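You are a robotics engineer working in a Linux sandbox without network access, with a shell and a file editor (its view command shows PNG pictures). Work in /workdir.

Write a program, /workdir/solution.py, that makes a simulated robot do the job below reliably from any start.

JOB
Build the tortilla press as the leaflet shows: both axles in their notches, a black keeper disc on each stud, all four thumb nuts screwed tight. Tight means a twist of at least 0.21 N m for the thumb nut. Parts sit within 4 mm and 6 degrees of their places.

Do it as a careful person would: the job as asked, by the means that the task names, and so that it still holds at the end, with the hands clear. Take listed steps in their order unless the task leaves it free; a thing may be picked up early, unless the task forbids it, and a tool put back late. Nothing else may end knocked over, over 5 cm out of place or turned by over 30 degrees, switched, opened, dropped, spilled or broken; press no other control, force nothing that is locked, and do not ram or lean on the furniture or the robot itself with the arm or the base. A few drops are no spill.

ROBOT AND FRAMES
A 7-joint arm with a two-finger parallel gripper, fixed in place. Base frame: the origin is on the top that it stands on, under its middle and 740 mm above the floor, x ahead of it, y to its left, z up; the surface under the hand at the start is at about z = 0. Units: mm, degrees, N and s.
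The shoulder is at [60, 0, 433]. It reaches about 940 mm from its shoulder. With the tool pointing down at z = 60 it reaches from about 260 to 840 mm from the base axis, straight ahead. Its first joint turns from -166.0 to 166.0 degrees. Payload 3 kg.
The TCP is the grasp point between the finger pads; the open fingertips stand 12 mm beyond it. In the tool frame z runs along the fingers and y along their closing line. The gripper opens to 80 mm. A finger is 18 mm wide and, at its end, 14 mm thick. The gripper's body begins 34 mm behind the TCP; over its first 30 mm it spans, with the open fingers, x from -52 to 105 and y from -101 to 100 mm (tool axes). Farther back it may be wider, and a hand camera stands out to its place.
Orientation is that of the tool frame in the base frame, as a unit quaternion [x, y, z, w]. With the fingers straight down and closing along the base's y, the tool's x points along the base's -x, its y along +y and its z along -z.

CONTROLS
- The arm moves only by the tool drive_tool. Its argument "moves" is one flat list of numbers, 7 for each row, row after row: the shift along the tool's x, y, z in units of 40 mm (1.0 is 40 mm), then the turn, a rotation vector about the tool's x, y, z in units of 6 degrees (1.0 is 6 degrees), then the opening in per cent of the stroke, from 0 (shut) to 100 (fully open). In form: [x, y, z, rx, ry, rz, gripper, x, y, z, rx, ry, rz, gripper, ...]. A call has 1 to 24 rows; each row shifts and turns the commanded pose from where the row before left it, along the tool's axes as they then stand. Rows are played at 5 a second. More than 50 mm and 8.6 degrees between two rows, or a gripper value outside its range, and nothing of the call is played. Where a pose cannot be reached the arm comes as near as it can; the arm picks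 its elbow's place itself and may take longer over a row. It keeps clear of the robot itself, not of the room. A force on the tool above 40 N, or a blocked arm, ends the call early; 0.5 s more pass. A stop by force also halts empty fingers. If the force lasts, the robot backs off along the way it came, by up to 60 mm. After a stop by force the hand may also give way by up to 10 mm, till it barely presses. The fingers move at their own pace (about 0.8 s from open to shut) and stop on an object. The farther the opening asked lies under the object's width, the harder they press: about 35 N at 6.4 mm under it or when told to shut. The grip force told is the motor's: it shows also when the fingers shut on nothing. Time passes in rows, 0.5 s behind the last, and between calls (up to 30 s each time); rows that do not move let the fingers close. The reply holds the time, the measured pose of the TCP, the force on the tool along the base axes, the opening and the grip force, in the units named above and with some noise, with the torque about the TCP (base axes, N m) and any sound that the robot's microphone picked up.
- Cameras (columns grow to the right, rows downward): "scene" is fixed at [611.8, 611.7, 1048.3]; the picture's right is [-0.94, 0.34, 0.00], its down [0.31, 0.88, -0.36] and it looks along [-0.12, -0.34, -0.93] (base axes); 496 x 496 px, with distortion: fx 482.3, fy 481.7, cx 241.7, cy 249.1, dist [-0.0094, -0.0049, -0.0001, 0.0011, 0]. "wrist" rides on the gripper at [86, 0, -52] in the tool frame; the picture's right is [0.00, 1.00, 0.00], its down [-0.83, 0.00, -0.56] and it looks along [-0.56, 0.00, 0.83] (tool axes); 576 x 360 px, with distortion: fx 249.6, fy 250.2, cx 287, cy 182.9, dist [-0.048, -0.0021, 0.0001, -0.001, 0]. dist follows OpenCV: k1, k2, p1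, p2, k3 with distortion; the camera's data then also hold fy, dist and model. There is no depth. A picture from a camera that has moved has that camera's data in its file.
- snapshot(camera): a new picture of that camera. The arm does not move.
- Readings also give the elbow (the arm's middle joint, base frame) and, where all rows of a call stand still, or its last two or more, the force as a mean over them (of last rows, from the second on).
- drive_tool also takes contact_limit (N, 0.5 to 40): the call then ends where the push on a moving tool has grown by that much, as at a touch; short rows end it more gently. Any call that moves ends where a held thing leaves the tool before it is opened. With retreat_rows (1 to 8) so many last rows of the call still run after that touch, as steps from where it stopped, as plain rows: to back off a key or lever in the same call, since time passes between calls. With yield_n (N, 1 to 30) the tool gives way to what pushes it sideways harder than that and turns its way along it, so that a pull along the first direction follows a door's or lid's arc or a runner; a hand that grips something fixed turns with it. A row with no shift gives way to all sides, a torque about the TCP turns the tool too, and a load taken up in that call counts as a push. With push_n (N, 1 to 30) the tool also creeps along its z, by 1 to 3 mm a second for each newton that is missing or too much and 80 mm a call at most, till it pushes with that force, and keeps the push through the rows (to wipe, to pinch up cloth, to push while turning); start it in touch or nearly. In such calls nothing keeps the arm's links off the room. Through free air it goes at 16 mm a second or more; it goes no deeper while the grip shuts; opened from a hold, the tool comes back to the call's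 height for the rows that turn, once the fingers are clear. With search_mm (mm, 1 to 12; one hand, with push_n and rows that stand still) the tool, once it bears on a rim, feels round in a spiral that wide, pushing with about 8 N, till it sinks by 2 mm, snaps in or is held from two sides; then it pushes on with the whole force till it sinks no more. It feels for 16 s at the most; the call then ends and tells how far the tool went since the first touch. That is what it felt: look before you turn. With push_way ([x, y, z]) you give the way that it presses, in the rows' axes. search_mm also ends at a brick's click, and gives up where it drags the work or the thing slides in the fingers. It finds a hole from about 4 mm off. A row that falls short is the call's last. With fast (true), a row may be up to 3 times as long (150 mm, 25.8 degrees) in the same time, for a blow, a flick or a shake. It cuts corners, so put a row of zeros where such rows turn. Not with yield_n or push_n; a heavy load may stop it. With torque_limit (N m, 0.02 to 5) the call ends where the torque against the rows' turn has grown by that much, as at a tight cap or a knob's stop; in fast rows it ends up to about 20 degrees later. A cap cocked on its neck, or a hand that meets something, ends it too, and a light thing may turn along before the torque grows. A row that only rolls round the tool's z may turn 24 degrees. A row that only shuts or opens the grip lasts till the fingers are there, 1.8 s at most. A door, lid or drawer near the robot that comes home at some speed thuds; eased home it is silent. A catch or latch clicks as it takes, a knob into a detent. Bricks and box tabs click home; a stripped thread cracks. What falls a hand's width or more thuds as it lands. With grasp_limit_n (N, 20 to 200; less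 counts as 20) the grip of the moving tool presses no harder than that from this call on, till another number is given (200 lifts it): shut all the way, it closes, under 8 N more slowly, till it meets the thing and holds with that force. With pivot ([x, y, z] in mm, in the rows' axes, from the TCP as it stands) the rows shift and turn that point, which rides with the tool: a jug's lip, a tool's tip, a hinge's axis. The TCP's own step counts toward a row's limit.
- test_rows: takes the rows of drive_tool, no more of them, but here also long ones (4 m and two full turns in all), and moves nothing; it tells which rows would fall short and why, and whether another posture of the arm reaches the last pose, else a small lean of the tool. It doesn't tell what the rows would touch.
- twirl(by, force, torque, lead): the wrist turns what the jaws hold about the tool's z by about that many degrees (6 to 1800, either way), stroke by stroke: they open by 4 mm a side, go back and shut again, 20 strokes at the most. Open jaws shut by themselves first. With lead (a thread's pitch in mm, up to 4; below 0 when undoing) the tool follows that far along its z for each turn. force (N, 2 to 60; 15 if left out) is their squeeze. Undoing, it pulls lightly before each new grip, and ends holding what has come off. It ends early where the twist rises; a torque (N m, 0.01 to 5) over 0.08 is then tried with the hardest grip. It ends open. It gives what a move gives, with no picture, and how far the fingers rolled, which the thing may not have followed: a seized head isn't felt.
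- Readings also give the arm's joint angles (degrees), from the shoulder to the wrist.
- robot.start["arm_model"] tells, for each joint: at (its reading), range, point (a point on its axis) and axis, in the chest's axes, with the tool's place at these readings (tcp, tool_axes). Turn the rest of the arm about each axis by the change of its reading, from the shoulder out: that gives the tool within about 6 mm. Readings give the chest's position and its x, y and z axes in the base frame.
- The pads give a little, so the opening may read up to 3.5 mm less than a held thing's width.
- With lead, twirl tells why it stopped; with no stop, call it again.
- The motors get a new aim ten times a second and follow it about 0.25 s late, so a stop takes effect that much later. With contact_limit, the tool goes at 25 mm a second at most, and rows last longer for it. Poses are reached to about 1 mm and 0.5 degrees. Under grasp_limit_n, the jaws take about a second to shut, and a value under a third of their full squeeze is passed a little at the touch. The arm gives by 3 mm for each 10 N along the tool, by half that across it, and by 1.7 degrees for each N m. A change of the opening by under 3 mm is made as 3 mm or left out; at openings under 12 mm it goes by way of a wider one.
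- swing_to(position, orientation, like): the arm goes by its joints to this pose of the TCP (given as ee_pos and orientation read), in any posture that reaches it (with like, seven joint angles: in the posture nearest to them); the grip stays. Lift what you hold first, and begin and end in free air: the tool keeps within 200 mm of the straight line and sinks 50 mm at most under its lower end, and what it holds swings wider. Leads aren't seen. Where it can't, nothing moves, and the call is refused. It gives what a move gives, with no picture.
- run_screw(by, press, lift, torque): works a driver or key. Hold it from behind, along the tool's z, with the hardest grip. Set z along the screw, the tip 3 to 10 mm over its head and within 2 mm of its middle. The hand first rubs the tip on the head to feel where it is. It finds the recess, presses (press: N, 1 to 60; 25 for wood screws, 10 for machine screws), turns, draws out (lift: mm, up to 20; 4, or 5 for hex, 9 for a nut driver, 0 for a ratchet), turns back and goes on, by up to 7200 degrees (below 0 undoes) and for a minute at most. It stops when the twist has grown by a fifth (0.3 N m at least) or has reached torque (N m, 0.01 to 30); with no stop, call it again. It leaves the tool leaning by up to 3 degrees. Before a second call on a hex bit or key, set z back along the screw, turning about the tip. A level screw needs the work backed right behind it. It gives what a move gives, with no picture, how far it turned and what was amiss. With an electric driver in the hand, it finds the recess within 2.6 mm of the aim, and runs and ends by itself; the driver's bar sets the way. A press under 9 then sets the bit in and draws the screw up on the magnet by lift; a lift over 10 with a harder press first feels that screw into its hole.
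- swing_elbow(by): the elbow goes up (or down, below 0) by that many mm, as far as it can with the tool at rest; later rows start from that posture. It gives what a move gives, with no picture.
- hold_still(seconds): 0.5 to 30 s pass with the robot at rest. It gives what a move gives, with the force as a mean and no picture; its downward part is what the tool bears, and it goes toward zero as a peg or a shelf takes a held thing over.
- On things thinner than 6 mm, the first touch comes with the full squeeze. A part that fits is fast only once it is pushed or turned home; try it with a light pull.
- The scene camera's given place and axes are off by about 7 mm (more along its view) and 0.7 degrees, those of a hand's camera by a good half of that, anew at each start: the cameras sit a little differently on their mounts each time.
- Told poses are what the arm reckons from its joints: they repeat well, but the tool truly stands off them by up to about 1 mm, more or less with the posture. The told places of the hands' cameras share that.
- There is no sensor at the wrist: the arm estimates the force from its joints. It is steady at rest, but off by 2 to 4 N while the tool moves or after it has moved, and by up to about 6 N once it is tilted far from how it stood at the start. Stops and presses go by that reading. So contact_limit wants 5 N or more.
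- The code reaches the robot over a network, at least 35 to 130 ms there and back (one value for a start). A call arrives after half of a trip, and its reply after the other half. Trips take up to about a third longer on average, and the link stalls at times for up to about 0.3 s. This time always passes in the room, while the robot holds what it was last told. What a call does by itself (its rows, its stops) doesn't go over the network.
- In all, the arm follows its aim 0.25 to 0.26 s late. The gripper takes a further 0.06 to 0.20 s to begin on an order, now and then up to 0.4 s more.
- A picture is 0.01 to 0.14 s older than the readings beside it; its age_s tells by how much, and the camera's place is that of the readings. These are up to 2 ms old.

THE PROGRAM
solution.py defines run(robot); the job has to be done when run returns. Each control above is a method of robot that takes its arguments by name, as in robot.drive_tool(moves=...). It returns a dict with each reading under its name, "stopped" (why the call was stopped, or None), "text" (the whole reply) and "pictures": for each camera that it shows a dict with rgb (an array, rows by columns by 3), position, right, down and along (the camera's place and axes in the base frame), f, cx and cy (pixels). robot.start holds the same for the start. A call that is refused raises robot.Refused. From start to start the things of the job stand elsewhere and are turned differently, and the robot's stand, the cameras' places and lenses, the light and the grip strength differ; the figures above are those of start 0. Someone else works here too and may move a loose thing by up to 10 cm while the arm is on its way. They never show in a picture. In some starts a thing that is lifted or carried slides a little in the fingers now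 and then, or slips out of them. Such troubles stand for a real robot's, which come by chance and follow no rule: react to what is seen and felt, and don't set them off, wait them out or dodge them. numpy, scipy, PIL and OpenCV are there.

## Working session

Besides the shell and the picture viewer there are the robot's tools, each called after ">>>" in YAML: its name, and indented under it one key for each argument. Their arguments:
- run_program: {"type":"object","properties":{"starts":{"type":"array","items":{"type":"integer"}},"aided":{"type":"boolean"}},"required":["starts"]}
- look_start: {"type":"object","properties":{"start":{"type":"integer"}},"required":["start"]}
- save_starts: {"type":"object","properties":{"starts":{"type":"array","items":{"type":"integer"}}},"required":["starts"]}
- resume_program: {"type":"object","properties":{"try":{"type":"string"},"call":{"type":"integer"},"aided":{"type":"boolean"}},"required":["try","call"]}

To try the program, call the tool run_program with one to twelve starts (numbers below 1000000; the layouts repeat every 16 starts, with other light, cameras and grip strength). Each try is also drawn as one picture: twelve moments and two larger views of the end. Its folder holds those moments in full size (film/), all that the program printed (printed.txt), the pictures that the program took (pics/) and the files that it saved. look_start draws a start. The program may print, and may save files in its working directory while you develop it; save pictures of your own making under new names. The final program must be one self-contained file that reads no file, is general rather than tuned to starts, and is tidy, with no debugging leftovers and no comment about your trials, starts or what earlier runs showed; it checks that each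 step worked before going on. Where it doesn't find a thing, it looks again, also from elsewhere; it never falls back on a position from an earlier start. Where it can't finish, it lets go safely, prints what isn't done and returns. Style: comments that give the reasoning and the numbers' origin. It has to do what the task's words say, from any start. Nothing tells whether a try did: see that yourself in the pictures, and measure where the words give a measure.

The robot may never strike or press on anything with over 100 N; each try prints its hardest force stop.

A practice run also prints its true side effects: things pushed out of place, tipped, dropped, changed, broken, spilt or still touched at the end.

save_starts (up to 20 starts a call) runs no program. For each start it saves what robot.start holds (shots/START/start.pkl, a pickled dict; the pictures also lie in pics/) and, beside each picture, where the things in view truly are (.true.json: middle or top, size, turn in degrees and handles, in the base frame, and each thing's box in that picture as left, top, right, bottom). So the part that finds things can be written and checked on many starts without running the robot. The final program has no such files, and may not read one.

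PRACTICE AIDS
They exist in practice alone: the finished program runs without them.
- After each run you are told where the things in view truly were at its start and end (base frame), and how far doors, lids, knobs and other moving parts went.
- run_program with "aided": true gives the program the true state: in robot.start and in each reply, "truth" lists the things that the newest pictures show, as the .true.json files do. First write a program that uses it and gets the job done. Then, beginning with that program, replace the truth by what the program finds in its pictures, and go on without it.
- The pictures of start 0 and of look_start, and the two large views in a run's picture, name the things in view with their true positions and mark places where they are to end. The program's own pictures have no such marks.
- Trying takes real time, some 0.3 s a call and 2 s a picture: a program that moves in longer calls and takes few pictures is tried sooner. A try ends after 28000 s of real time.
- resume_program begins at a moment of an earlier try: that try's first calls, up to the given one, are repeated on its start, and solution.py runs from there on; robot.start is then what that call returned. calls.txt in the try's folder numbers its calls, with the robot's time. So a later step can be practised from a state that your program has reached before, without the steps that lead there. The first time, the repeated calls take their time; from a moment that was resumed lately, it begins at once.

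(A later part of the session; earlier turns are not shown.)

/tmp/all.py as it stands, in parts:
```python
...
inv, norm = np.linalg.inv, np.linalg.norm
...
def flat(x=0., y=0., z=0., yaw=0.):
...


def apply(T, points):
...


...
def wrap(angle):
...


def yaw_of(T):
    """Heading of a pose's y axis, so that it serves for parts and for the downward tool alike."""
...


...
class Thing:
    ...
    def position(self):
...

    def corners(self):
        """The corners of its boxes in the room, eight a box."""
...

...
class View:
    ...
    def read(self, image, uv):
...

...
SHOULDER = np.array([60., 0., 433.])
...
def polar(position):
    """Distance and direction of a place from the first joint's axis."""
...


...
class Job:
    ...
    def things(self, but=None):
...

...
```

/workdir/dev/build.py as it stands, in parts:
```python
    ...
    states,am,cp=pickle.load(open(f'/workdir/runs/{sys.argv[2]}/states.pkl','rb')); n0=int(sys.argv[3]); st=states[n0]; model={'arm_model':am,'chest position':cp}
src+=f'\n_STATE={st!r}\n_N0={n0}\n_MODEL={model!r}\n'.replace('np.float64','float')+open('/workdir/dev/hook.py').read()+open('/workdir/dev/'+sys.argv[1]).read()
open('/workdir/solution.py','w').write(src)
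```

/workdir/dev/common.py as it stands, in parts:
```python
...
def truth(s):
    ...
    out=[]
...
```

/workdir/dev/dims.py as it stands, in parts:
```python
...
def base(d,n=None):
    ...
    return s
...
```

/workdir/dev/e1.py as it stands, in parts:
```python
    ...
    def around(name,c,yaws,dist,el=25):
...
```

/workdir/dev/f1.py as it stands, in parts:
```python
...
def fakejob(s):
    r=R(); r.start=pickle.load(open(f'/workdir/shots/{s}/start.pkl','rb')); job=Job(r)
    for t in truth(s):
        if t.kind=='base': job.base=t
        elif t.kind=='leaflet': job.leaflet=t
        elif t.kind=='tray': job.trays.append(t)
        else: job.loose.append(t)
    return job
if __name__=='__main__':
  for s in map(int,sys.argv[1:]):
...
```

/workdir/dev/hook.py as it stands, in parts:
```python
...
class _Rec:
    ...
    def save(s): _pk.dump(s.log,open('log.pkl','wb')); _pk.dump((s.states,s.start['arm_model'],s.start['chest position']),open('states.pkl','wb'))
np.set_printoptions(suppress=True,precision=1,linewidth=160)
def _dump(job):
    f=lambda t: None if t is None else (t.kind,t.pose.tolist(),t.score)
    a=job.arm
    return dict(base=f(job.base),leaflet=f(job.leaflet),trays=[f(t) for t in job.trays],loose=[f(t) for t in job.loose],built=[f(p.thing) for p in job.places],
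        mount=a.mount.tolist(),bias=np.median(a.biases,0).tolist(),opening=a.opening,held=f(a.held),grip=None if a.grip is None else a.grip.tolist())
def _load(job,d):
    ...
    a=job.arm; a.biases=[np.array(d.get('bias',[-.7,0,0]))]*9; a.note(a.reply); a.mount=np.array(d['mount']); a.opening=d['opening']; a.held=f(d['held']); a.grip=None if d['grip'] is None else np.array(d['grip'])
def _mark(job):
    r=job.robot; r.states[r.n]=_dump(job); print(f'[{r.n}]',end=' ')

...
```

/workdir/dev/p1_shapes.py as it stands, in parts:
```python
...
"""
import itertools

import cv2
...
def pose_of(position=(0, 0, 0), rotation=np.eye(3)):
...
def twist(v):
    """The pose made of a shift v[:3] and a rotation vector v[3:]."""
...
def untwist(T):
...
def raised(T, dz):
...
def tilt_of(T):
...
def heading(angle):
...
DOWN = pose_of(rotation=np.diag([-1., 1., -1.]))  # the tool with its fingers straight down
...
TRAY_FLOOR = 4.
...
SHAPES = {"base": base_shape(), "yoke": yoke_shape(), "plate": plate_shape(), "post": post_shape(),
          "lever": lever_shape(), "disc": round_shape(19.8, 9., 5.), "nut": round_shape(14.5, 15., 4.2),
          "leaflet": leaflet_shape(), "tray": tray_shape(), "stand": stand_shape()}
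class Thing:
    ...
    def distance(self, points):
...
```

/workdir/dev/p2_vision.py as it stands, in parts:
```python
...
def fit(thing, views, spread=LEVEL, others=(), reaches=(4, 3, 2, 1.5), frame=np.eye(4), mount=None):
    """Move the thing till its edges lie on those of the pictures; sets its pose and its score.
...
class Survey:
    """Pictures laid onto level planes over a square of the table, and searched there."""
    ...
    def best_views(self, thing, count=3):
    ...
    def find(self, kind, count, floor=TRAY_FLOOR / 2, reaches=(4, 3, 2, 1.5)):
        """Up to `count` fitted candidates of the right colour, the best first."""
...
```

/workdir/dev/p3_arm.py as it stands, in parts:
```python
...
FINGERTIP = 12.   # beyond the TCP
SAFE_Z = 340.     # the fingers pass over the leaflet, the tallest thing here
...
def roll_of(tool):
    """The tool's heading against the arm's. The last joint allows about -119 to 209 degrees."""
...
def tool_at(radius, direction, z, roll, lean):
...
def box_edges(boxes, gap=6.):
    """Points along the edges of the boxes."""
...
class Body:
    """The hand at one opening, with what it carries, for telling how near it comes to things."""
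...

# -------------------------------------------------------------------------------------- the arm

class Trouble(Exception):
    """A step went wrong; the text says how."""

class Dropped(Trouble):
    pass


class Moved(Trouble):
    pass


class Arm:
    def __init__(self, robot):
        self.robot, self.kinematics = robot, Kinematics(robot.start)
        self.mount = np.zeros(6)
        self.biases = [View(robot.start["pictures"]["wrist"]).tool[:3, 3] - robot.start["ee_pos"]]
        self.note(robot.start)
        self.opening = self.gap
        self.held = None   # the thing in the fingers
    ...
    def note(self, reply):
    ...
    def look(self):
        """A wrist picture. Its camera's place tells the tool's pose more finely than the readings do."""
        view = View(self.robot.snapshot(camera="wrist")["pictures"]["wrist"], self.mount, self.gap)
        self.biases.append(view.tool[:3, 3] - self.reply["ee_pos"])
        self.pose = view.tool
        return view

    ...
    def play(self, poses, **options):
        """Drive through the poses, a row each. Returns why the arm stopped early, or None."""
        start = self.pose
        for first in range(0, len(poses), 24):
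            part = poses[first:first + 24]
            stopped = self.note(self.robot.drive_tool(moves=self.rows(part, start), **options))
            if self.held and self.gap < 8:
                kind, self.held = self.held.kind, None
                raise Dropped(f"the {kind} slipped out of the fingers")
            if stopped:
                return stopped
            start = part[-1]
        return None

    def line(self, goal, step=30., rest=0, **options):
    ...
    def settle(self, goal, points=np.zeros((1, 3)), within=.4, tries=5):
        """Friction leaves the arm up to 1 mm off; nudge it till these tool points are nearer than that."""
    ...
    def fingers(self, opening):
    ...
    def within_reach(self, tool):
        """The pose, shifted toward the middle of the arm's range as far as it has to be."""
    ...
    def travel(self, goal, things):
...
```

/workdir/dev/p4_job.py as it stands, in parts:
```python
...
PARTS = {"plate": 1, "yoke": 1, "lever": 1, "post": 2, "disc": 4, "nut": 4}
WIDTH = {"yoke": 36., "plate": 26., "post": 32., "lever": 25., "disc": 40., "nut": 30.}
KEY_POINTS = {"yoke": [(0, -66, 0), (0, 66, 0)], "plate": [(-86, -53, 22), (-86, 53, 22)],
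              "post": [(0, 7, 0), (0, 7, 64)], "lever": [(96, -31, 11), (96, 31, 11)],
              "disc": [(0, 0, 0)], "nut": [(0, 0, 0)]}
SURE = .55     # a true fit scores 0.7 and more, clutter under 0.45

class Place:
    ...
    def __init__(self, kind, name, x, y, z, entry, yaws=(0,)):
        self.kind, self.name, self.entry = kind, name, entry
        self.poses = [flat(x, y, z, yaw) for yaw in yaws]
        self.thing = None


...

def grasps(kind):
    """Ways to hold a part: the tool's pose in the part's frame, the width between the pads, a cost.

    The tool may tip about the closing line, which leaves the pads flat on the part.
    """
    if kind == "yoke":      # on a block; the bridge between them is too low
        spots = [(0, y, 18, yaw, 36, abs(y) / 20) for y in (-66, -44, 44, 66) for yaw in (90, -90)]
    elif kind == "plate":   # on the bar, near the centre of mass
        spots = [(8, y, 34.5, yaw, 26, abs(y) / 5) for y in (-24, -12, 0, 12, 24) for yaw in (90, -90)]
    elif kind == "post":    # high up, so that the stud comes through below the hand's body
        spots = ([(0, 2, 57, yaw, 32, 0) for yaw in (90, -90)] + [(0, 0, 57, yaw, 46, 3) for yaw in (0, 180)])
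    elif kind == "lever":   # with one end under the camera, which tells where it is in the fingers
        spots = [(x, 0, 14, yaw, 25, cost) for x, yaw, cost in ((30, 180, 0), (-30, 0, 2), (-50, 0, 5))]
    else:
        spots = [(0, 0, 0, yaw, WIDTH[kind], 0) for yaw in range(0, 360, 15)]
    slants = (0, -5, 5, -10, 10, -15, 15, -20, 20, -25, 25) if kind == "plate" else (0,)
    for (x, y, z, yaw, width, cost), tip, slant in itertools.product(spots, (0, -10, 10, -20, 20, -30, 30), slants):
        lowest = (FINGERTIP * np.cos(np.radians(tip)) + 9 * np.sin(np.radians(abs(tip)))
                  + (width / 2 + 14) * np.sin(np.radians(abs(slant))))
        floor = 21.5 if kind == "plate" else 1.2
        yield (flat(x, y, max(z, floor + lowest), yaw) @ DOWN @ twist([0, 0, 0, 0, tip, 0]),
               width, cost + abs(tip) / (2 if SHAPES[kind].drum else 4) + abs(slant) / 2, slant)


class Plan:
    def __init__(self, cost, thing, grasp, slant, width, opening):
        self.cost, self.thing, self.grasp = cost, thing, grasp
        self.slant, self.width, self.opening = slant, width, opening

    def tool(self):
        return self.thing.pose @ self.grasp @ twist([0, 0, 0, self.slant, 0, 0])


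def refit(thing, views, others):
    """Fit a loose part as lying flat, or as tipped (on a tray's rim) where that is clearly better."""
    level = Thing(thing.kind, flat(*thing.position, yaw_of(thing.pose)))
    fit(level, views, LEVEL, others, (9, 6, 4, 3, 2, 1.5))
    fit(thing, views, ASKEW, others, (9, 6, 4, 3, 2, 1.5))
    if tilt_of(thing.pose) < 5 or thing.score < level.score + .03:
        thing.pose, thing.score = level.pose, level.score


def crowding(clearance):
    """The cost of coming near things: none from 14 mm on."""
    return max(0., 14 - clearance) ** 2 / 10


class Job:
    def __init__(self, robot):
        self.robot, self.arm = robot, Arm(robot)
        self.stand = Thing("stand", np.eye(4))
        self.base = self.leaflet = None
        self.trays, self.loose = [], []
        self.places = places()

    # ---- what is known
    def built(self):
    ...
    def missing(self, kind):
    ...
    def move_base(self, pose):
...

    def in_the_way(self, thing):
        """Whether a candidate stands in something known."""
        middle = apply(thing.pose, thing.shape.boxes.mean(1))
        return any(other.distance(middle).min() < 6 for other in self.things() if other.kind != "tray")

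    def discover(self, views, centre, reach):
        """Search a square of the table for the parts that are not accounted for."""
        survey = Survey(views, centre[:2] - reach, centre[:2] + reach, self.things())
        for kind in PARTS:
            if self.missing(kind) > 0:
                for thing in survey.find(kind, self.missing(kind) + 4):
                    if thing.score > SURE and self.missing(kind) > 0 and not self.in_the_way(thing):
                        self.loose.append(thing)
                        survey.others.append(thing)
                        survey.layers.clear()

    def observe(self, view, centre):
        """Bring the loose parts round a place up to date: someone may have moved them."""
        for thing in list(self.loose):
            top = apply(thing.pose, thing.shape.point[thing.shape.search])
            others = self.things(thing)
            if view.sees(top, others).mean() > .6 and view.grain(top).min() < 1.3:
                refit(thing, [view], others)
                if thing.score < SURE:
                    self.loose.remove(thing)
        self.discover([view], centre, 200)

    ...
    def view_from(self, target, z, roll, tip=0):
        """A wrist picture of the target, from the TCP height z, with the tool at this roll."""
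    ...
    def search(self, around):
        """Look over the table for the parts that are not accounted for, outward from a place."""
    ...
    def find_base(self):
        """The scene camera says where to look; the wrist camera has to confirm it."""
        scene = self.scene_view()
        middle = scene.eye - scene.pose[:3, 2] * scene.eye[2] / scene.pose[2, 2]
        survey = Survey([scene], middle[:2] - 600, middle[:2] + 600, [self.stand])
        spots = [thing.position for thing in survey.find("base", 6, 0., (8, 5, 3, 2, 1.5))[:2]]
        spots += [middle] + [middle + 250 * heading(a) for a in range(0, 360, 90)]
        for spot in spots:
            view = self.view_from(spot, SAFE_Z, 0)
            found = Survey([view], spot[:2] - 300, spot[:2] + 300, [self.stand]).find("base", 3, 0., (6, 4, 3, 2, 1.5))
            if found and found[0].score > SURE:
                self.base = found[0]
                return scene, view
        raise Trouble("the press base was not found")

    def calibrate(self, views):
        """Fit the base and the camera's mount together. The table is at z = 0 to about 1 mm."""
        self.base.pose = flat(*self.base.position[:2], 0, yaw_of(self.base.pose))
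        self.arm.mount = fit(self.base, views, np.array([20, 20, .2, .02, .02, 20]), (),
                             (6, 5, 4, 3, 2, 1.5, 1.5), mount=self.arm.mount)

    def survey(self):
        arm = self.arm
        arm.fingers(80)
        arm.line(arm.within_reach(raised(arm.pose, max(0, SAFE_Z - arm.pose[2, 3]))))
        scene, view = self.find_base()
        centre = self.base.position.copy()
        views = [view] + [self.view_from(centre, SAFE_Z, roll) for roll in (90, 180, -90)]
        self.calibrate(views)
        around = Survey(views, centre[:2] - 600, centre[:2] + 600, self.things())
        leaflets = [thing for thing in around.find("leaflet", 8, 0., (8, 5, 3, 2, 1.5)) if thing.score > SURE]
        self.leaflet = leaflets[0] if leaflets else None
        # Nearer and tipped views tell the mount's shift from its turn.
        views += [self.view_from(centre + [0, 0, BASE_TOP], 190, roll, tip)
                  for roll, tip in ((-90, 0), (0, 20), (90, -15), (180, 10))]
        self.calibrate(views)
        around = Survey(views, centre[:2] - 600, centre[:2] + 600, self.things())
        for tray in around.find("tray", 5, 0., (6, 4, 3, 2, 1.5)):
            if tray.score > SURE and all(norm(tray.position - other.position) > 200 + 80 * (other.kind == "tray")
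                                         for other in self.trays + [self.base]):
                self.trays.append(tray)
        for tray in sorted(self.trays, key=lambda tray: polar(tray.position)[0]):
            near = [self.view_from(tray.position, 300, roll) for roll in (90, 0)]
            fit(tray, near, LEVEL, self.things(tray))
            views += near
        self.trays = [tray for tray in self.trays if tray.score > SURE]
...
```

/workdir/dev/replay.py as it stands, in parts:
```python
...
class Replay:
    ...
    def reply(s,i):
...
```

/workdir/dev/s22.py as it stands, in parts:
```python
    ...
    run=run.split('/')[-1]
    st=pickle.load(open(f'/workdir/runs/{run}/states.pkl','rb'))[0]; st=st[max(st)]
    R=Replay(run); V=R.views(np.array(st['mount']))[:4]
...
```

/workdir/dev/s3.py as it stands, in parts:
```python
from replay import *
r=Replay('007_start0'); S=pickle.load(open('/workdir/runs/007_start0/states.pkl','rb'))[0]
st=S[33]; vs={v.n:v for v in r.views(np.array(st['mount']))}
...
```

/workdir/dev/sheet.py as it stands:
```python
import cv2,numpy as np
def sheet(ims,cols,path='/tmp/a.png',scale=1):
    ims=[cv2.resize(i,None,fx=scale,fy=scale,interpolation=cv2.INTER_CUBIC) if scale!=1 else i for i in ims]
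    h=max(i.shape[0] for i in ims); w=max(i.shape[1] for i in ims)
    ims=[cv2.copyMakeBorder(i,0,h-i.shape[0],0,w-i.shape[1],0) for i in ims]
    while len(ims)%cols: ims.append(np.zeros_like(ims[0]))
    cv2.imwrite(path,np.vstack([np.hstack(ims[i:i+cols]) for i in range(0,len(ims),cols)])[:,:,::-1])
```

```bash
cd /workdir/dev; cat > lay.py <<'E'
from common import *
exec(open('/workdir/dev/hook.py').read().split("def _dump")[1].join(['def _dump','']).split('def _mark')[0])
class R: pass
def layout(s):
    run={0:'007_start0',1:'017_start1',5:'017_start5',6:'017_start6'}.get(s,f'018_start{s}')
    st=pickle.load(open(f'/workdir/runs/{run}/states.pkl','rb'))[0]; st=st[min(st)]
    r=R(); r.start=pickle.load(open(f'/workdir/shots/{s}/start.pkl','rb')); job=Job(r); _load(job,st)
    if s==10: job.leaflet=Thing('leaflet',flat(539,78,5,-180))
    if s==15: job.leaflet=Thing('leaflet',flat(524,-21,4,-178.3))
    job.trays=[t for t in job.trays if abs(t.position[2])<8 and norm(t.position-job.base.position)>200]
    return job
def draw(job,k=.42,extra=()):
    im=np.full((int(760*k),int(1200*k),3),255,np.uint8)
    T=inv(flat(*job.trays[0].position[:2],0,0)); a=polar(job.base.position)[1]
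    rot=0 if a>0 else (45 if a>-40 else 90)
    f=lambda p:((apply(flat(yaw=rot),p)[...,:2]*[1,-1]+[130,640])*k).round().astype(np.int32)
    for t in job.things()+list(extra):
        c={'tray':(200,200,200),'stand':(150,150,255),'leaflet':(150,220,150),'base':(230,170,90),'plate':(230,140,0),'yoke':(120,60,20),'post':(120,60,20),'lever':(220,0,0),'disc':(0,0,0),'nut':(200,180,0)}[t.kind]
        for b in t.corners(): cv2.polylines(im,[cv2.convexHull(f(b))],True,c,1)
    for r in (230,782): cv2.circle(im,tuple(f(SHOULDER).tolist()),int(r*k),(255,0,255),1)
    return im
if __name__=='__main__':
    ims=[]
    for s in range(16):
        job=layout(s); im=draw(job); cv2.putText(im,str(s),(5,20),0,.7,(0,0,0),2); ims.append(im)
        tr=truth(s); err=[]
        for t in job.loose+[job.base]:
            o=min((o for o in tr if o.kind==t.kind),key=lambda o:norm(o.position-t.position))
            d=t.position-o.position; a=0 if t.shape.drum else wrap(yaw_of(t.pose)-yaw_of(o.pose))
            if t.kind=='yoke': a=wrap(2*a)/2
            if norm(d[:2])>2.5 or abs(d[2])>2.5 or abs(a)>2.5: err.append((t.kind,d.round(1).tolist(),round(a),round(t.score,2)))
        print(s,len(job.loose),err)
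    sheet(ims,3)
E
python lay.py
```

```text
0 13 [('lever', [-1.9, 3.6, -1.3], 0, 0.95)]
1 13 []
2 13 [('lever', [-1.1, 2.8, -3.9], 0, 0.91)]
3 13 [('nut', [-0.6, 2.8, 4.7], 0, 0.6)]
4 13 [('lever', [-1.8, 3.4, -5.0], 0, 0.68), ('nut', [0.5, 1.2, -2.6], 0, 0.81)]
5 13 []
6 13 [('plate', [2.3, 2.4, -3.9], 0, 0.71)]
7 13 [('lever', [4.3, 1.5, -4.4], 0, 0.75)]
8 13 [('lever', [-0.8, 2.3, -4.3], 0, 0.85), ('nut', [-0.9, -3.4, 1.7], 0, 0.86), ('nut', [-1.3, -2.7, 2.3], 0, 0.69)]
9 13 [('post', [0.4, 2.6, -1.7], 0, 0.91)]
10 13 [('lever', [-0.2, 3.0, -4.5], 0, 0.63), ('nut', [-0.4, -2.8, 2.6], 0, 0.62)]
11 13 [('lever', [-1.2, 2.9, -3.9], 0, 0.8)]
12 13 [('lever', [-0.3, 4.0, -5.4], 0, 0.81), ('post', [-1.0, 0.7, -2.6], 1, 0.79), ('nut', [1.8, 1.8, -2.1], 0, 0.84)]
13 13 []
14 13 [('nut', [0.7, 0.7, -2.6], 0, 0.82)]
15 13 [('nut', [2.0, 2.0, -2.5], 0, 0.8)]
```

View /tmp/a.png

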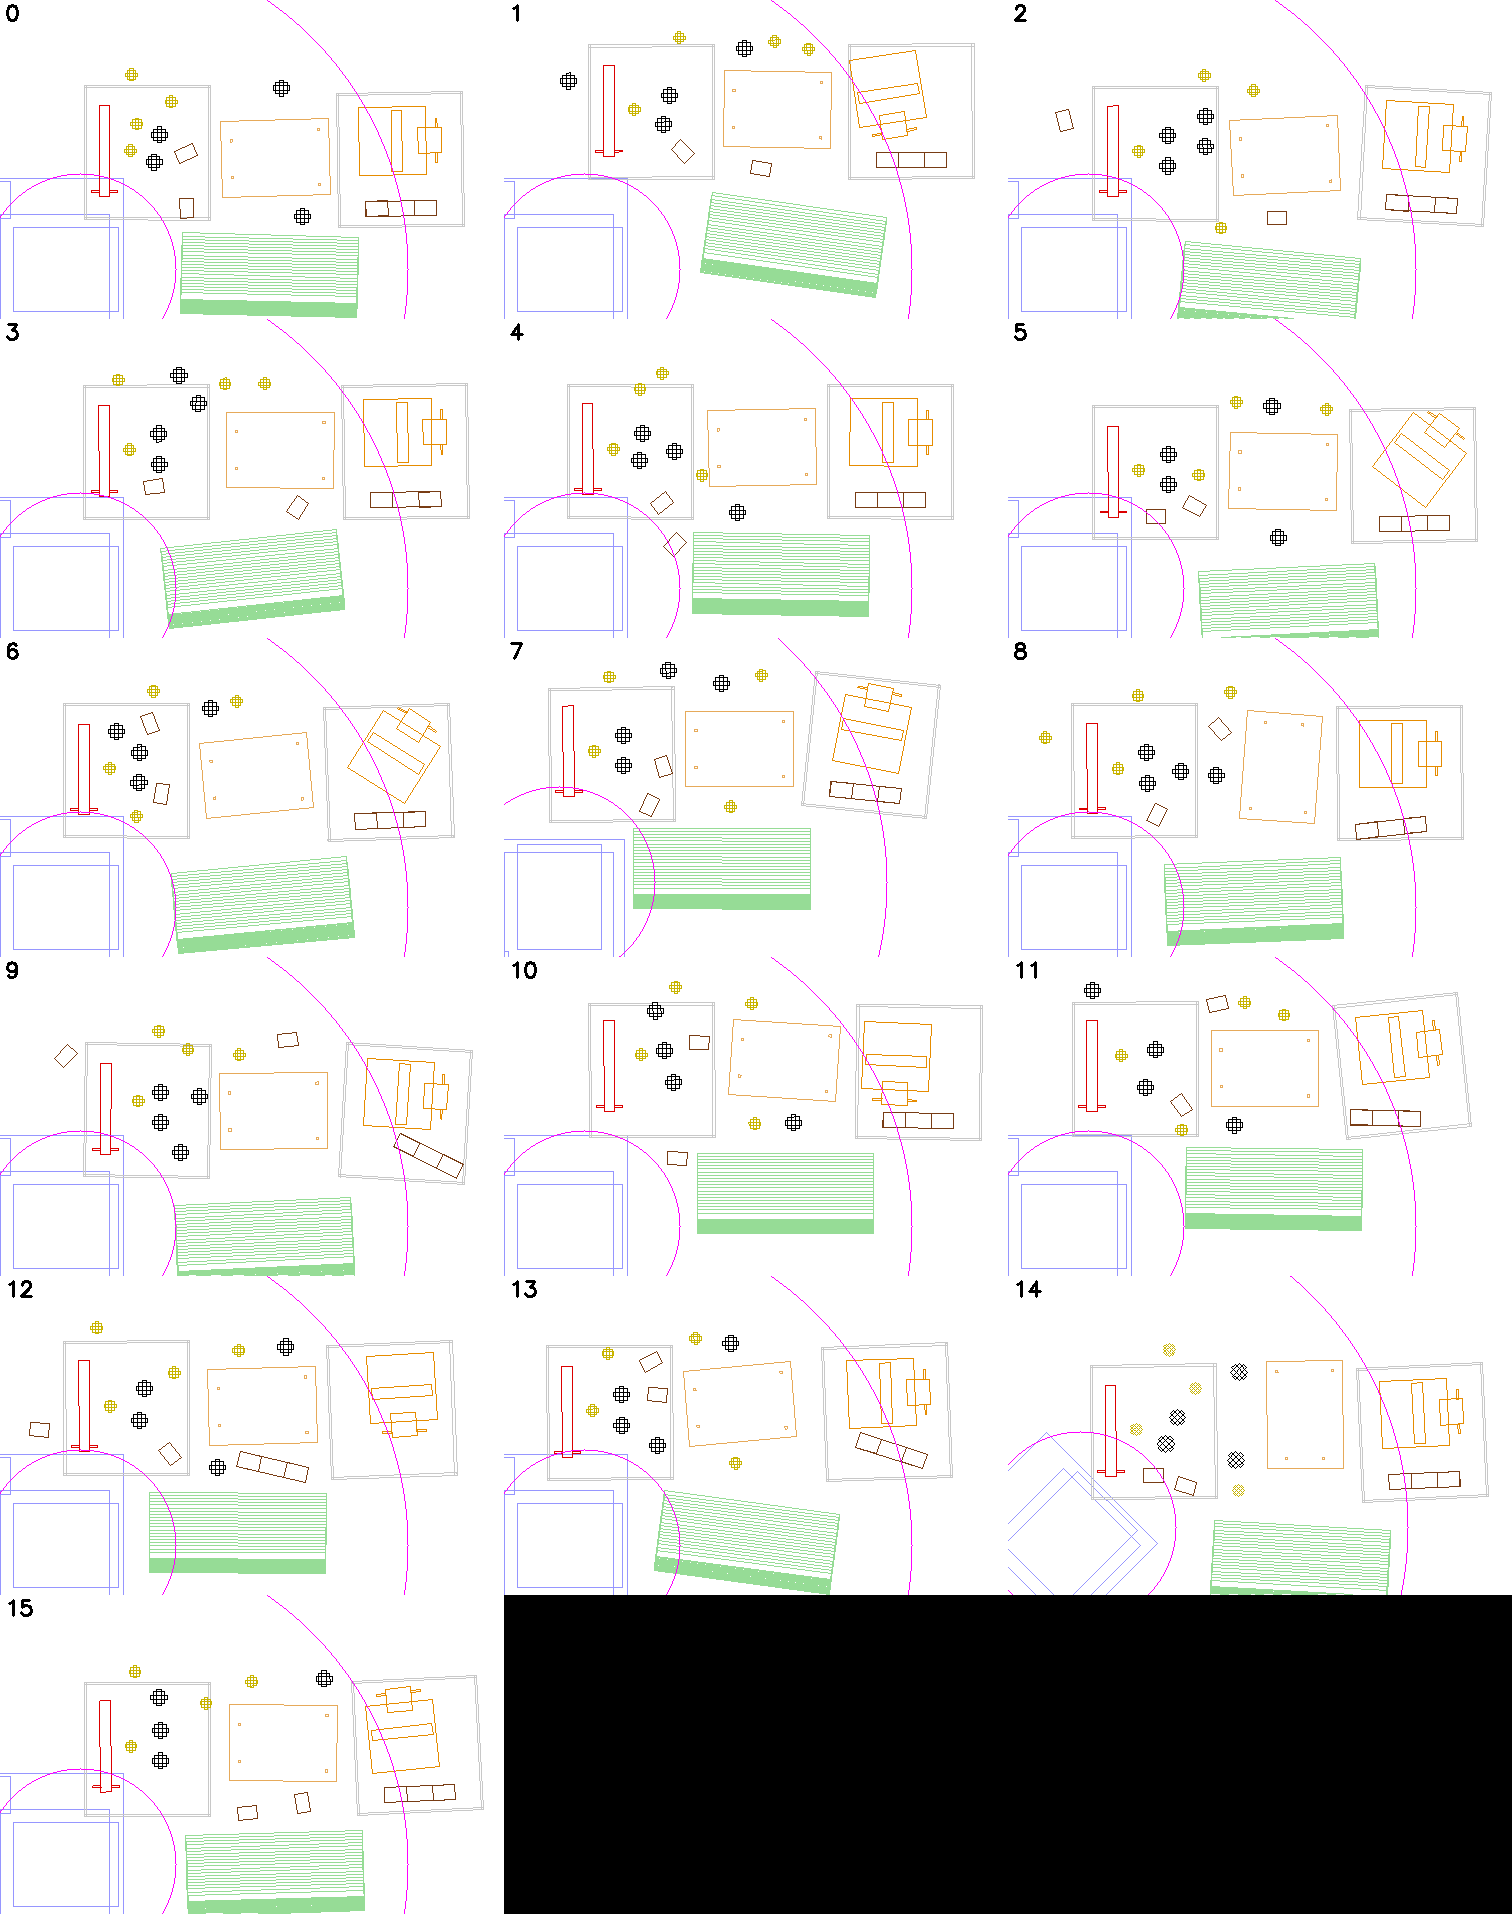

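```bash
cd /workdir/dev; python - <<'E'
s=open('p4_job.py').read()
a=s.index('def grasps(kind):'); b=s.index('def crowding(')
s=s[:a]+'''def grasps(kind):
    """Ways to hold a part: the tool's pose in the part's frame, the width between the pads, a cost.

    The tool may tip about the closing line, which leaves the pads flat on the part. It may also
    come slanted across that line, for the sake of reach; the pads then square the part up.
    """
    # A spot is x, y, the TCP's height, the fingertips' least height, the tool's yaw, width, cost.
    if kind == "yoke":      # on a block, across it or along it; the bridge between them is too low
        spots = [(0, y, 18, 1.2, yaw, 36, abs(y) / 20) for y in (-66, -44, 44, 66, -74, 74) for yaw in (90, -90)]
        spots += [(0, y, 18, 10, yaw, 52.6, 6) for y in (-57.5, 57.5) for yaw in (0, 180)]
    elif kind == "plate":   # on the bar, near the centre of mass
        spots = [(8, y, 34.5, 21.5, yaw, 26, abs(y) / 5) for y in (-24, -12, 0, 12, 24) for yaw in (90, -90)]
    elif kind == "post":    # high up, so that the stud comes through below the hand's body
        spots = [(0, 2, 57, 0, yaw, 32, 0) for yaw in (90, -90)] + [(0, 0, 57, 0, yaw, 46, 3) for yaw in (0, 180)]
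    elif kind == "lever":   # with one end under the camera, which tells where it is in the fingers
        spots = [(x, 0, 14, 1.2, yaw, 25, cost) for x, yaw, cost in ((30, 180, 0), (-30, 0, 2), (-50, 0, 5))]
    else:                   # as deep as may be, or shallow enough to stay over a tray's rim
        depths = {"disc": ((1.2, 0), (3.5, 8), (5.7, 20)), "nut": ((2.5, 0), (6, 3), (10, 15))}[kind]
        spots = [(0, 0, 0, tips, yaw, WIDTH[kind], cost) for yaw in range(0, 360, 15) for tips, cost in depths]
    slants = {"plate": range(-25, 26, 5), "yoke": range(-20, 21, 10)}.get(kind, (0,))
    for (x, y, z, tips, yaw, width, cost), tip, slant in itertools.product(spots, range(-40, 41, 10), slants):
        lowest = (FINGERTIP * np.cos(np.radians(tip)) + 9 * np.sin(np.radians(abs(tip)))
                  + (width / 2 + 14) * np.sin(np.radians(abs(slant))))
        yield (flat(x, y, max(z, tips + lowest), yaw) @ DOWN @ twist([0, 0, 0, 0, tip, 0]),
               width, cost + abs(tip) / (2 if SHAPES[kind].drum else 4) + abs(slant) / 2, slant)


GRASPS = {kind: sorted(grasps(kind), key=lambda option: option[2]) for kind in PARTS}


class Plan:
    def __init__(self, cost, thing, grasp, slant, width, opening, target):
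        self.cost, self.thing, self.grasp, self.target = cost, thing, grasp, target
        self.slant, self.width, self.opening = slant, width, opening

    def tool(self):
        return self.thing.pose @ self.grasp @ twist([0, 0, 0, self.slant, 0, 0])


'''+s[b:]
s=s.replace('''    def in_the_way(self, thing):''','''    def floor(self, points):
        """The height of the table or the tray under each point."""
        heights = np.zeros(len(points))
        for tray in self.trays:
            heights[(abs(apply(inv(tray.pose), points)[:, :2]) < [150, 160]).all(1)] = TRAY_FLOOR
        return heights

    def refit(self, thing, views):
        """Fit a loose part as lying flat, or as tipped (on a tray's rim) where that is clearly better."""
        others, reaches = self.things(thing), (9, 6, 4, 3, 2, 1.5)
        level = Thing(thing.kind, flat(*thing.position[:2], self.floor(thing.position[None])[0], yaw_of(thing.pose)))
        fit(level, views, LYING, others, reaches)
        fit(thing, views, ASKEW, others, reaches)
        if thing.score < level.score + (.03 if tilt_of(thing.pose) > 5 else .15):
            thing.pose, thing.score = level.pose, level.score

    def in_the_way(self, thing):''')
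s=s.replace('''                refit(thing, [view], others)
''','''                self.refit(thing, [view])
''')
s=s.replace('''                for thing in survey.find(kind, self.missing(kind) + 4):
                    if thing.score > SURE and self.missing(kind) > 0 and not self.in_the_way(thing):
                        self.loose.append(thing)
''','''                for thing in survey.find(kind, self.missing(kind) + 4):
                    if thing.score > SURE - .2:
                        self.refit(thing, survey.best_views(thing))
                    if thing.score > SURE and self.missing(kind) > 0 and not self.in_the_way(thing):
                        self.loose.append(thing)
''')
s=s.replace('''        around = Survey(views, centre[:2] - 600, centre[:2] + 600, self.things())
        leaflets = [thing for thing in around.find("leaflet", 8, 0., (8, 5, 3, 2, 1.5)) if thing.score > SURE]
        self.leaflet = leaflets[0] if leaflets else None
''','''        self.find_leaflet(views)
''')
s=s.replace('''    def calibrate(self, views):''','''    def find_leaflet(self, views):
        """Any long edge is a candidate, so many are tried, and the best has to fit very well."""
        centre = self.base.position
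        for angle in range(0, 450, 90):
            found = Survey(views, centre[:2] - 600, centre[:2] + 600, self.things()).find("leaflet", 60, 0., (8, 5, 3, 2, 1.5))
            if found and found[0].score > .8:
                self.leaflet = found[0]
                return
            views = views[:4] + [self.view_from(centre + 250 * heading(angle), SAFE_Z, roll) for roll in (0, 150)]
        raise Trouble("the leaflet was not found, so the arm can't be kept clear of it")

    def calibrate(self, views):''')
s=s.replace('''        scene, view = self.find_base()
''','''        view = self.find_base()
''').replace("return scene, view","return view")
open('p4_job.py','w').write(s)
s=open('p2_vision.py').read()
s=s.replace('''ASKEW =''','''LYING = np.array([20, 20, .1, .05, .05, 20])
ASKEW =''')
open('p2_vision.py','w').write(s)
E
cat > p5_pick.py <<'E'
    # ---- choosing a grasp

    def goal_cost(self, goal, width, entry):
        """What speaks against letting go of a part with the tool at this pose; None if it can't be."""
        things = self.things()
        if not all(self.arm.reaches(T, things) for T in (goal, raised(goal, entry + 25))):
            return None
        clearance = body_at(width + 6).clearance(goal, things)
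        return None if clearance < 0 else crowding(clearance) / 2 + abs(roll_of(goal) - 45) / 100

    def pick_cost(self, thing, tool, width, slant):
        """The cost of coming down on the part with the tool at this pose, and the opening for it."""
        others, best = self.things(thing), (np.inf, None)
        for play, cost in ((10, 0), (6, 4)):
            opening = width / np.cos(np.radians(slant)) + play + abs(slant) / 3
            body = body_at(opening)
            points = apply(tool, body.points[body.points[:, 2] > 0])
            if (points[:, 2] - self.floor(points)).min() < .3:
                break
            clearance = min(body.clearance(tool @ flat(z=-back), others) for back in (0, 12, 30))
            if clearance >= .5:
                best = min(best, (cost + crowding(clearance), opening))
            if clearance > 8:
                break
        if best[1] is None or not all(self.arm.reaches(T, others) for T in (tool, raised(tool, 25))):
            return np.inf, None
        again = sum(norm(untwist(inv(failed) @ tool)) < 12 for failed in self.failed)
        return best[0] + 15 * again, best[1]

    def plan(self, thing, targets, entry):
        """The best way to take the thing to one of the target poses, or None."""
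        best, goals = None, {}
        for grasp, width, cost, slant in GRASPS[thing.kind]:
            if best and cost > best.cost:
                break
            extra, opening = self.pick_cost(thing, thing.pose @ grasp @ twist([0, 0, 0, slant, 0, 0]), width, slant)
            cost += extra
            if opening is None or (best and cost > best.cost):
                continue
            for target in targets:
                key = ((target @ grasp).round(1) + 0.).tobytes()
                if key not in goals:
                    goals[key] = self.goal_cost(target @ grasp, width, entry)
                if goals[key] is not None and (best is None or cost + goals[key] < best.cost):
                    best = Plan(cost + goals[key], thing, grasp, slant, width, opening, target)
        return best

    def plan_for(self, thing, place):
        return self.plan(thing, [self.base.pose @ pose for pose in place.poses], place.entry)

    def free_spots(self, thing):
        """Level poses at which a part may be set aside, on the stretch of table that is known."""
        known = np.vstack([other.corners().reshape(-1, 3) for other in self.trays + [self.base]])[:, :2]
        hull = cv2.convexHull(known.astype(np.float32))
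        spots = np.array([(x, y, 0.) for x, y in itertools.product(*map(np.arange, known.min(0), known.max(0), (15, 15)))
                          if cv2.pointPolygonTest(hull, (x, y), True) > 20 and 300 < polar(np.array([x, y]))[0] < 760])
        spots[:, 2] = self.floor(spots)
        size = norm(thing.shape.boxes[..., :2], axis=-1).max()
        # Low things need only leave room for the fingers, high ones for the hand's body as well.
        room = np.min([other.distance(spots + [0, 0, 4]) - (50 if other.corners()[..., 2].max() > 40 else 0)
                       for other in self.things(thing)], 0)
        chosen = []
        for i in np.argsort(-room):
            if len(chosen) < 3 and all(norm(spots[i] - spot) > 80 for spot in chosen):
                chosen.append(spots[i])
        poses = [flat(*spot, yaw) for spot in chosen for yaw in range(0, 360, 45)]
        points = box_edges(thing.shape.boxes) + [0, 0, 2]
        return [pose for pose in poses if all(other.distance(apply(pose, points)).min() > 4 for other in self.things(thing))]

    # ---- taking a part

    def take(self, plan):
        """Look at the part from near by, grasp it and lift it clear."""
        arm, thing = self.arm, plan.thing
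        print('  plan %s cost %.1f slant %d open %d' % (thing.kind, plan.cost, plan.slant, plan.opening), untwist(plan.grasp @ inv(DOWN)).round().tolist())  #D
        arm.opening = plan.opening
        arm.travel(arm.within_reach(plan.tool() @ flat(z=-75)), self.things())
        views = [arm.look()]
        before = thing.pose
        self.observe(views[0], thing.position)
        if thing not in self.loose or norm(thing.position - before[:3, 3]) > 8:
            raise Moved(f"the {thing.kind} is not where it was", before[:3, 3])
        if self.pick_cost(thing, plan.tool(), plan.width, plan.slant)[1] is None:
            raise Trouble(f"from near by, the {thing.kind} calls for another grasp")
        depth = thing.shape.boxes[..., 2].max() - plan.grasp[2, 3] + FINGERTIP + 8
        arm.line(plan.tool() @ flat(z=-depth), 8, 1, contact_limit=12)
        views.append(arm.look())
        self.refit(thing, views)
        print('  take', thing.position.round(1).tolist(), round(yaw_of(thing.pose), 1), 'score %.2f' % thing.score, 'tilt %.1f' % tilt_of(thing.pose))  #D
        if thing.score < SURE - .1:
            self.loose.remove(thing)
            arm.line(arm.pose @ flat(z=-30))
            raise Moved(f"the {thing.kind} is not where it was", before[:3, 3])
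        tool = plan.tool()
        arm.settle(tool @ flat(z=-depth), within=.7)
        arm.line(tool, 3, 1, contact_limit=8)
        short = -untwist(inv(tool) @ arm.pose)[2]
        if short < 2.5:
            arm.fingers(0)
        print('  gap', arm.gap, arm.reply['gripper_force'], untwist(inv(tool) @ arm.pose).round(1).tolist())  #D
        if short >= 2.5 or not -4.5 < arm.gap - plan.width < 2 + abs(plan.slant) / 2:
            self.failed.append(tool)
            arm.fingers(plan.opening)
            arm.line(arm.pose @ flat(z=-depth - 20), 8)
            raise Trouble(f"the fingers did not get round the {thing.kind}")
        self.loose.remove(thing)
        miss = untwist(inv(tool) @ arm.pose) * [1, 0, 1, 0, 1, 0]   # the pads square the part up in the rest
        arm.held, arm.grip = thing, inv(plan.grasp @ twist(miss))
        arm.line(raised(arm.pose, 25), 6, 1)

    def measure_grip(self, view):
        """Fit the held part. Flat pads leave it free only to slide on them and to turn about their axis."""
        arm, thing = self.arm, self.arm.held
        rivals = [Thing(thing.kind, arm.pose @ arm.grip) for _ in range(2)]
        for rival, reaches in zip(rivals, ((4, 3, 2, 1.5, 1.5), (16, 12, 8, 6, 4, 3, 2, 1.5, 1.5))):
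            fit(rival, [view], np.array([5, .5, 5, 1, 8, 1]), (), reaches, frame=inv(arm.grip))
        best = max(rivals, key=lambda rival: rival.score + .02 * (rival is rivals[0]))
        print('  grip', untwist(inv(arm.pose) @ best.pose @ inv(arm.grip)).round(1).tolist(), '%.2f %.2f' % (rivals[0].score, rivals[1].score), arm.gap)  #D
        thing.pose, thing.score = best.pose, best.score
        if best.score > .35:
            arm.grip = inv(arm.pose) @ best.pose

    # ---- setting it down

    def lower(self, goal, entry):
        """Go straight down till the part bears, slowly where it may meet something. Returns its height."""
        arm = self.arm
        height = arm.pose[2, 3] - goal[2, 3]
        start = raised(arm.pose, -height)
        heights = [height]
        while heights[-1] > -3:
            heights.append(heights[-1] - (3 if 9 < heights[-1] < entry - 5 else .8))
        arm.play([raised(start, h) for h in heights[1:]], contact_limit=6)
        print('  lowered', untwist(inv(goal) @ arm.pose).round(1).tolist(), 'h %.1f' % (arm.pose[2, 3] - goal[2, 3]), arm.reply['force'])  #D
        return arm.pose[2, 3] - goal[2, 3]

    def let_go(self):
        arm, thing = self.arm, self.arm.held
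        thing.pose, arm.held = arm.pose @ arm.grip, None
        arm.fingers(min(80, arm.gap + 8))
        arm.line(arm.pose @ flat(z=-25), 8)
        return thing

    def set_aside(self, targets):
        """Put the held part down at the best of these poses; it is a loose part again."""
        arm = self.arm
        self.measure_grip(arm.look())
        goals = [target @ inv(arm.grip) for target in targets]
        costs = [self.goal_cost(goal, arm.gap + 2, 0) for goal in goals]
        goal = goals[np.argmin([np.inf if cost is None else cost for cost in costs])]
        arm.travel(raised(goal, 25), self.things())
        arm.line(raised(goal, 8), 4, contact_limit=8)
        self.lower(goal, 0)
        self.loose.append(self.let_go())

    def measure_base(self, view):
        """The arm is up to 1 mm off its told pose, so the base is fitted anew from where it now stands."""
        seen = Thing("base", self.base.pose)
        hiding = self.built() + [thing for thing in [self.arm.held] if thing]
        fit(seen, [view], np.array([2, 2, .7, .05, .05, 1]), hiding, (5, 3, 2, 1.5, 1.5))
        print('  base', untwist(inv(self.base.pose) @ seen.pose).round(1).tolist(), '%.2f' % seen.score)  #D
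        if seen.score > .4:
            self.move_base(seen.pose)

    def aim(self, pose):
        return self.base.pose @ pose @ inv(self.arm.grip)

    def line_up(self, place):
        """Carry the held part to just over its place and line it up there. Returns its pose to be."""
        arm, thing = self.arm, self.arm.held
        self.measure_grip(arm.look())
        costs = [self.goal_cost(self.aim(pose), arm.gap + 2, place.entry) for pose in place.poses]
        if all(cost is None for cost in costs):
            raise Trouble(f"the {thing.kind} is held so that it can't be put in place")
        pose = place.poses[np.argmin([np.inf if cost is None else cost for cost in costs])]
        arm.travel(raised(self.aim(pose), place.entry + 20), self.things())
        arm.play([arm.pose])
        view = arm.look()
        self.measure_grip(view)
        self.measure_base(view)
        points = np.array(KEY_POINTS[thing.kind], float)
        for _ in range(3):   # until a last look shows that the part has not slid on the way
            over, before = raised(self.aim(pose), place.entry + 3), apply(arm.grip, points)
            arm.line(over, 4, 1, contact_limit=8)
            arm.settle(over, before)
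            self.measure_grip(arm.look())
            if abs(apply(arm.grip, points) - before).max() < .6:
                break
        return pose

    def rock(self, place, pose, direction):
        """Rock a part that sticks under a light push, about the place where its side force would vanish."""
        arm = self.arm
        axis = self.base.pose @ pose @ pose_of(np.mean(KEY_POINTS[place.kind], 0))
        here = flat(*np.array(arm.reply["force"]) * [.2, .2, 0]) @ arm.pose   # the arm gives 0.15 mm/N sideways
        yaw = 2 if place.kind == "post" else .7
        way = [axis @ flat(*2.5 * np.sin(6 * np.pi * t) * heading(direction + 90 * t), yaw * np.sin(2 * np.pi * t))
               @ inv(axis) @ here for t in np.arange(1, 25) / 24]
        arm.play(way, push_n=4, push_way=(-arm.pose[2, :3]).tolist())

    def insert(self, place):
        arm = self.arm
        for _ in range(4):
            pose = self.line_up(place)
            _mark(self)  #D
            goal = self.aim(pose)
            height = self.lower(goal, place.entry)
            if height > max(place.entry - 2.5, place.seated):   # on the stud's tip or a notch's edge
                arm.play([arm.pose], push_n=4, search_mm=3, push_way=(-arm.pose[2, :3]).tolist())
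                print('  felt', arm.reply['stopped'], untwist(inv(goal) @ arm.pose).round(1).tolist())  #D
            for k in range(4):
                height = arm.pose[2, 3] - goal[2, 3]
                if height < place.seated:
                    place.thing = self.let_go()
                    place.thing.pose = self.base.pose @ pose
                    return height
                if k == 3 or height > place.entry - 2.5:
                    break
                self.rock(place, pose, 70 * k - 45)
                print('  rocked', untwist(inv(goal) @ arm.pose).round(1).tolist(), arm.reply['force'])  #D
            arm.line(raised(arm.pose, place.entry + 15 - height), 4)
        raise Trouble(f"the {place.kind} would not go into its place")

    def confirm(self, place):
        """Look whether the part has stayed in its place."""
        arm = self.arm
        arm.line(arm.within_reach(raised(arm.pose, 45)), 20, 1)
        seen = Thing(place.kind, place.thing.pose)
        fit(seen, [arm.look()], np.array([3, 3, 3, 3, 3, 3]), self.things(place.thing), (5, 3, 2, 1.5, 1.5))
        print('  placed', untwist(inv(place.thing.pose) @ seen.pose).round(1).tolist(), '%.2f' % seen.score)  #D

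    # ---- the nuts

    def over_nut(self, place, rise):
        """Bring the open fingers round a nut that stands this far above its seat."""
        arm = self.arm
        arm.opening = WIDTH["nut"] + 10

        def tool():
            return tool_at(*polar(place.thing.position), place.thing.position[2] + rise + 4 + FINGERTIP, 0, np.zeros(3))

        arm.travel(raised(tool(), 45), self.things())
        arm.play([arm.pose])
        self.measure_base(arm.look())
        arm.line(raised(tool(), 16), 8, 1)
        arm.settle(raised(tool(), 16))
        if arm.line(tool(), 2, 1, contact_limit=8):
            arm.line(raised(tool(), 30), 8)
            raise Trouble("the fingers did not get round the nut")
        arm.settle(tool())

    def run_down(self, place, rise):
        """Twirl a nut down its thread till the twist rises."""
        arm = self.arm
        self.over_nut(place, rise)
        for _ in range(5):
            stopped = arm.note(self.robot.twirl(by=1800, lead=PITCH, torque=TIGHT))
            arm.opening = arm.gap
            height = arm.pose[2, 3] - FINGERTIP - 4 - place.thing.position[2]
            print('  twirled h %.1f' % height, stopped, arm.reply['text'][-230:])  #D
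            if stopped or height < -2:
                break
        arm.line(raised(arm.pose, 30), 8)

    def tighten(self, place):
        arm = self.arm
        self.over_nut(place, 0)
        arm.fingers(0)
        arm.play([arm.pose] * 5)
        before = arm.reply["ft_torque"][2]
        start = arm.pose
        stopped = arm.play([start @ flat(yaw=3 * k) for k in range(1, 13)], torque_limit=TIGHT + .03)
        first = arm.reply["ft_torque"][2]
        arm.play([arm.pose] * 5)
        print('  tighten', arm.gap, before, first, arm.reply['ft_torque'][2], 'turned %.0f' % untwist(inv(start) @ arm.pose)[5], stopped)  #D
        arm.fingers(WIDTH["nut"] + 10)
        arm.line(raised(arm.pose, 30), 8)

    # ---- the order of things

    def fetch(self, place):
        """Take a part for this place into the fingers."""
        things = [thing for thing in self.loose if thing.kind == place.kind]
        if not things:
            raise Moved(f"there is no {place.kind} in sight", self.base.position)
        plans = [plan for plan in (self.plan_for(thing, place) for thing in things) if plan]
        if not plans:
            raise Trouble(f"there is no room for the fingers at the {place.kind}")
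        self.take(min(plans, key=lambda plan: plan.cost))

    def step(self, place):
        arm = self.arm
        print(place.name)
        for _ in range(6):
            _mark(self)  #D
            try:
                if arm.held:
                    self.set_aside(self.free_spots(arm.held))
                self.fetch(place)
                rise = self.insert(place)
                break
            except (Moved, Dropped) as trouble:
                print("   ", trouble)
                _mark(self)  #D
                arm.fingers(60)
                self.search(trouble.where[None] * [1, 1, 0])
            except Trouble as trouble:
                print("   ", trouble)
        else:
            raise Trouble(f"the {place.name} could not be put in place")
        if place.kind == "nut":
            self.run_down(place, rise)
        self.confirm(place)

    def build(self):
        for place in self.places:
            if not place.thing:
                self.step(place)
        for place in self.places:
            if place.kind == "nut":
                self.tighten(place)
        self.arm.travel(self.arm.within_reach(raised(self.arm.pose, 150)), self.things())

E
python - <<'E'
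s=open('/workdir/dev/p4_job.py').read()
s=s.replace('''        self.kind, self.name, self.entry = kind, name, entry
''','''        self.kind, self.name, self.entry = kind, name, entry
        self.seated = 9 if kind == "nut" else 1.5   # a nut slides on only as far as the stud's plain tip
''')
s=s.replace('''        self.trays, self.loose = [], []
''','''        self.trays, self.loose = [], []
        self.failed = []   # poses of the tool at which a grasp went wrong
''')
s=s.replace('''SURE = .55 ''','''PITCH = 1.25   # of an M8 thread
TIGHT = .3     # N m: safely over the 0.21 asked for, and about what the pads can pass on
SURE = .55 ''')
open('/workdir/dev/p4_job.py','w').write(s)
s=open('/workdir/dev/p3_arm.py').read()
s=s.replace('''class Dropped(Trouble):
    pass


class Moved(Trouble):
    pass
''','''class Moved(Trouble):
    """A part is not where it should be; `where` is the place to start looking."""

    def __init__(self, text, where):
        super().__init__(text)
        self.where = where


class Dropped(Moved):
    pass
''')
s=s.replace('''slipped out of the fingers")''','''slipped out of the fingers", self.pose[:3, 3])''')
s=s.replace('''# -------------------------------------------------------------------------------------- the arm
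''','''@functools.lru_cache(None)
def body_at(gap):
    return Body(gap)


# -------------------------------------------------------------------------------------- the arm
''')
open('/workdir/dev/p3_arm.py','w').write(s)
s=open('/workdir/dev/p1_shapes.py').read()
s=s.replace('import itertools\n','import functools\nimport itertools\n')
open('/workdir/dev/p1_shapes.py','w').write(s)
E
cat > e4.py <<'E'
def run(robot):
    rec=_Rec(robot); rec.quiet=True
    try:
        job=Job(rec)
        if _STATE: _load(job,_STATE)
        else: job.survey()
        job.build()
    except Trouble as e: print('GAVE UP',e)
    finally: rec.save()
E
cat > f1.py <<'E'
from lay import *
for s in map(int,sys.argv[1:]):
    job=layout(s); out=[]; t0=time.time()
    for t in job.loose:
        if tilt_of(t.pose)<5: t.pose[2,3]=job.floor(t.position[None])[0]
    for place in job.places:
        cands=[t for t in job.loose if t.kind==place.kind]
        plans=[p for t in cands for p in [job.plan_for(t,place)] if p]
        if not plans:
            out.append(f'**{place.kind} none {[t.position.round().astype(int).tolist() for t in cands]}**')
            if cands: job.loose.remove(cands[0])
        else:
            p=min(plans,key=lambda p:p.cost); job.loose.remove(p.thing)
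            c=Body(p.opening).clearance(p.tool(),job.things())
            out.append(f'{place.kind}{p.cost:.0f}'+(f'(c{c:.0f})' if c<6 else '')+(f't{tilt_of(p.grasp):.0f}' if tilt_of(p.grasp)>1 else '')+(f's{p.slant}' if p.slant else '')+('L' if p.width>50 else ''))
        place.thing=Thing(place.kind,job.base.pose@place.poses[0])
    print(s,' '.join(out),'%.0fs'%(time.time()-t0),flush=True)
E
(python f1.py 0 1 2 3 4 5 6 7 > /tmp/o1 &  python f1.py 8 9 10 11 12 13 14 15 > /tmp/o2; wait); cat /tmp/o1 /tmp/o2
```

```text
0 yoke8L plate8t10s10 post3 post5t10 lever7 disc4 disc4 disc2 disc12(c4) nut6 nut6 nut6 nut6 16s
1 yoke8L plate10t20 post3 post8 lever1 disc4 disc4 disc2 disc7t10 nut6 nut6 nut10 nut10 13s
2 yoke8L plate21t10s25 post3 post7 lever7 disc4 disc4 disc3 disc3 nut6 nut6 nut6 nut16(c4) 23s
3 yoke8L plate18t20s25 post6t10 post5 lever7 disc4 disc4 disc2 disc22(c2) nut6 nut6 nut6 nut18(c3) 24s
4 yoke8L plate8t10s10 post3 **post none [[276, 105, 0]]** lever7 disc4 disc4 disc2 disc26(c1)t10 nut6 nut6 nut8 nut51(c2)t40 51s
5 yoke8L plate21t10s25 post3 post7t10 lever7 disc4 disc4 disc3 disc8t10 nut6 nut6 nut6 nut7 18s
6 yoke8L plate13t10s20 post3 post7t10 lever7 disc4 disc4 disc2 disc3 nut6 nut6 nut6 nut27t40 23s
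7 yoke8L plate8t20 post7 post9t20 lever2 disc4 disc4 disc2 disc7 nut6 nut6 nut6 nut8 14s
8 yoke11s-10L plate11s15 post4 post8t10 lever6 disc5 disc5 disc3 disc3 nut6 nut6 nut6 nut8 10s
9 yoke13t20L plate13s20 post3 post4 lever7 disc4 disc4 disc2 disc20(c1) nut6 nut6 nut8 nut12 23s
10 yoke10t10L plate11t20s-5 post3 **post none [[281, 162, 0]]** lever1 disc4 disc4 disc8 disc13t20 nut6 nut6 nut11t10 nut16t10 35s
11 yoke14t10s10L plate18t20s25 post7 post23(c4)t40 lever2 disc4 disc4 disc2 **disc none [[407, 241, 0]]** nut6 nut8 nut16t20 nut26(c4) 77s
12 yoke10t10L plate11t20 post3 post29(c1) lever7 disc4 disc4 disc8t10 disc27(c2)t20 nut6 nut6 nut6 nut8 35s
13 yoke8L plate5t10s5 post3 post7t20 lever7 disc4 disc4 disc3 disc7t10 nut6 nut6 nut8 nut14(c5) 18s
14 yoke7L plate18t20s-25 post4 post10t20 lever8t30 disc5 disc5 disc3 disc8t10 nut6 nut6 nut6 nut6 16s
15 yoke8L plate6t20 post7t10 post12 **lever none [[119, 280, 3]]** disc4 disc4 disc2 disc4 nut6 nut6 nut7 nut14(c5) 20s
```

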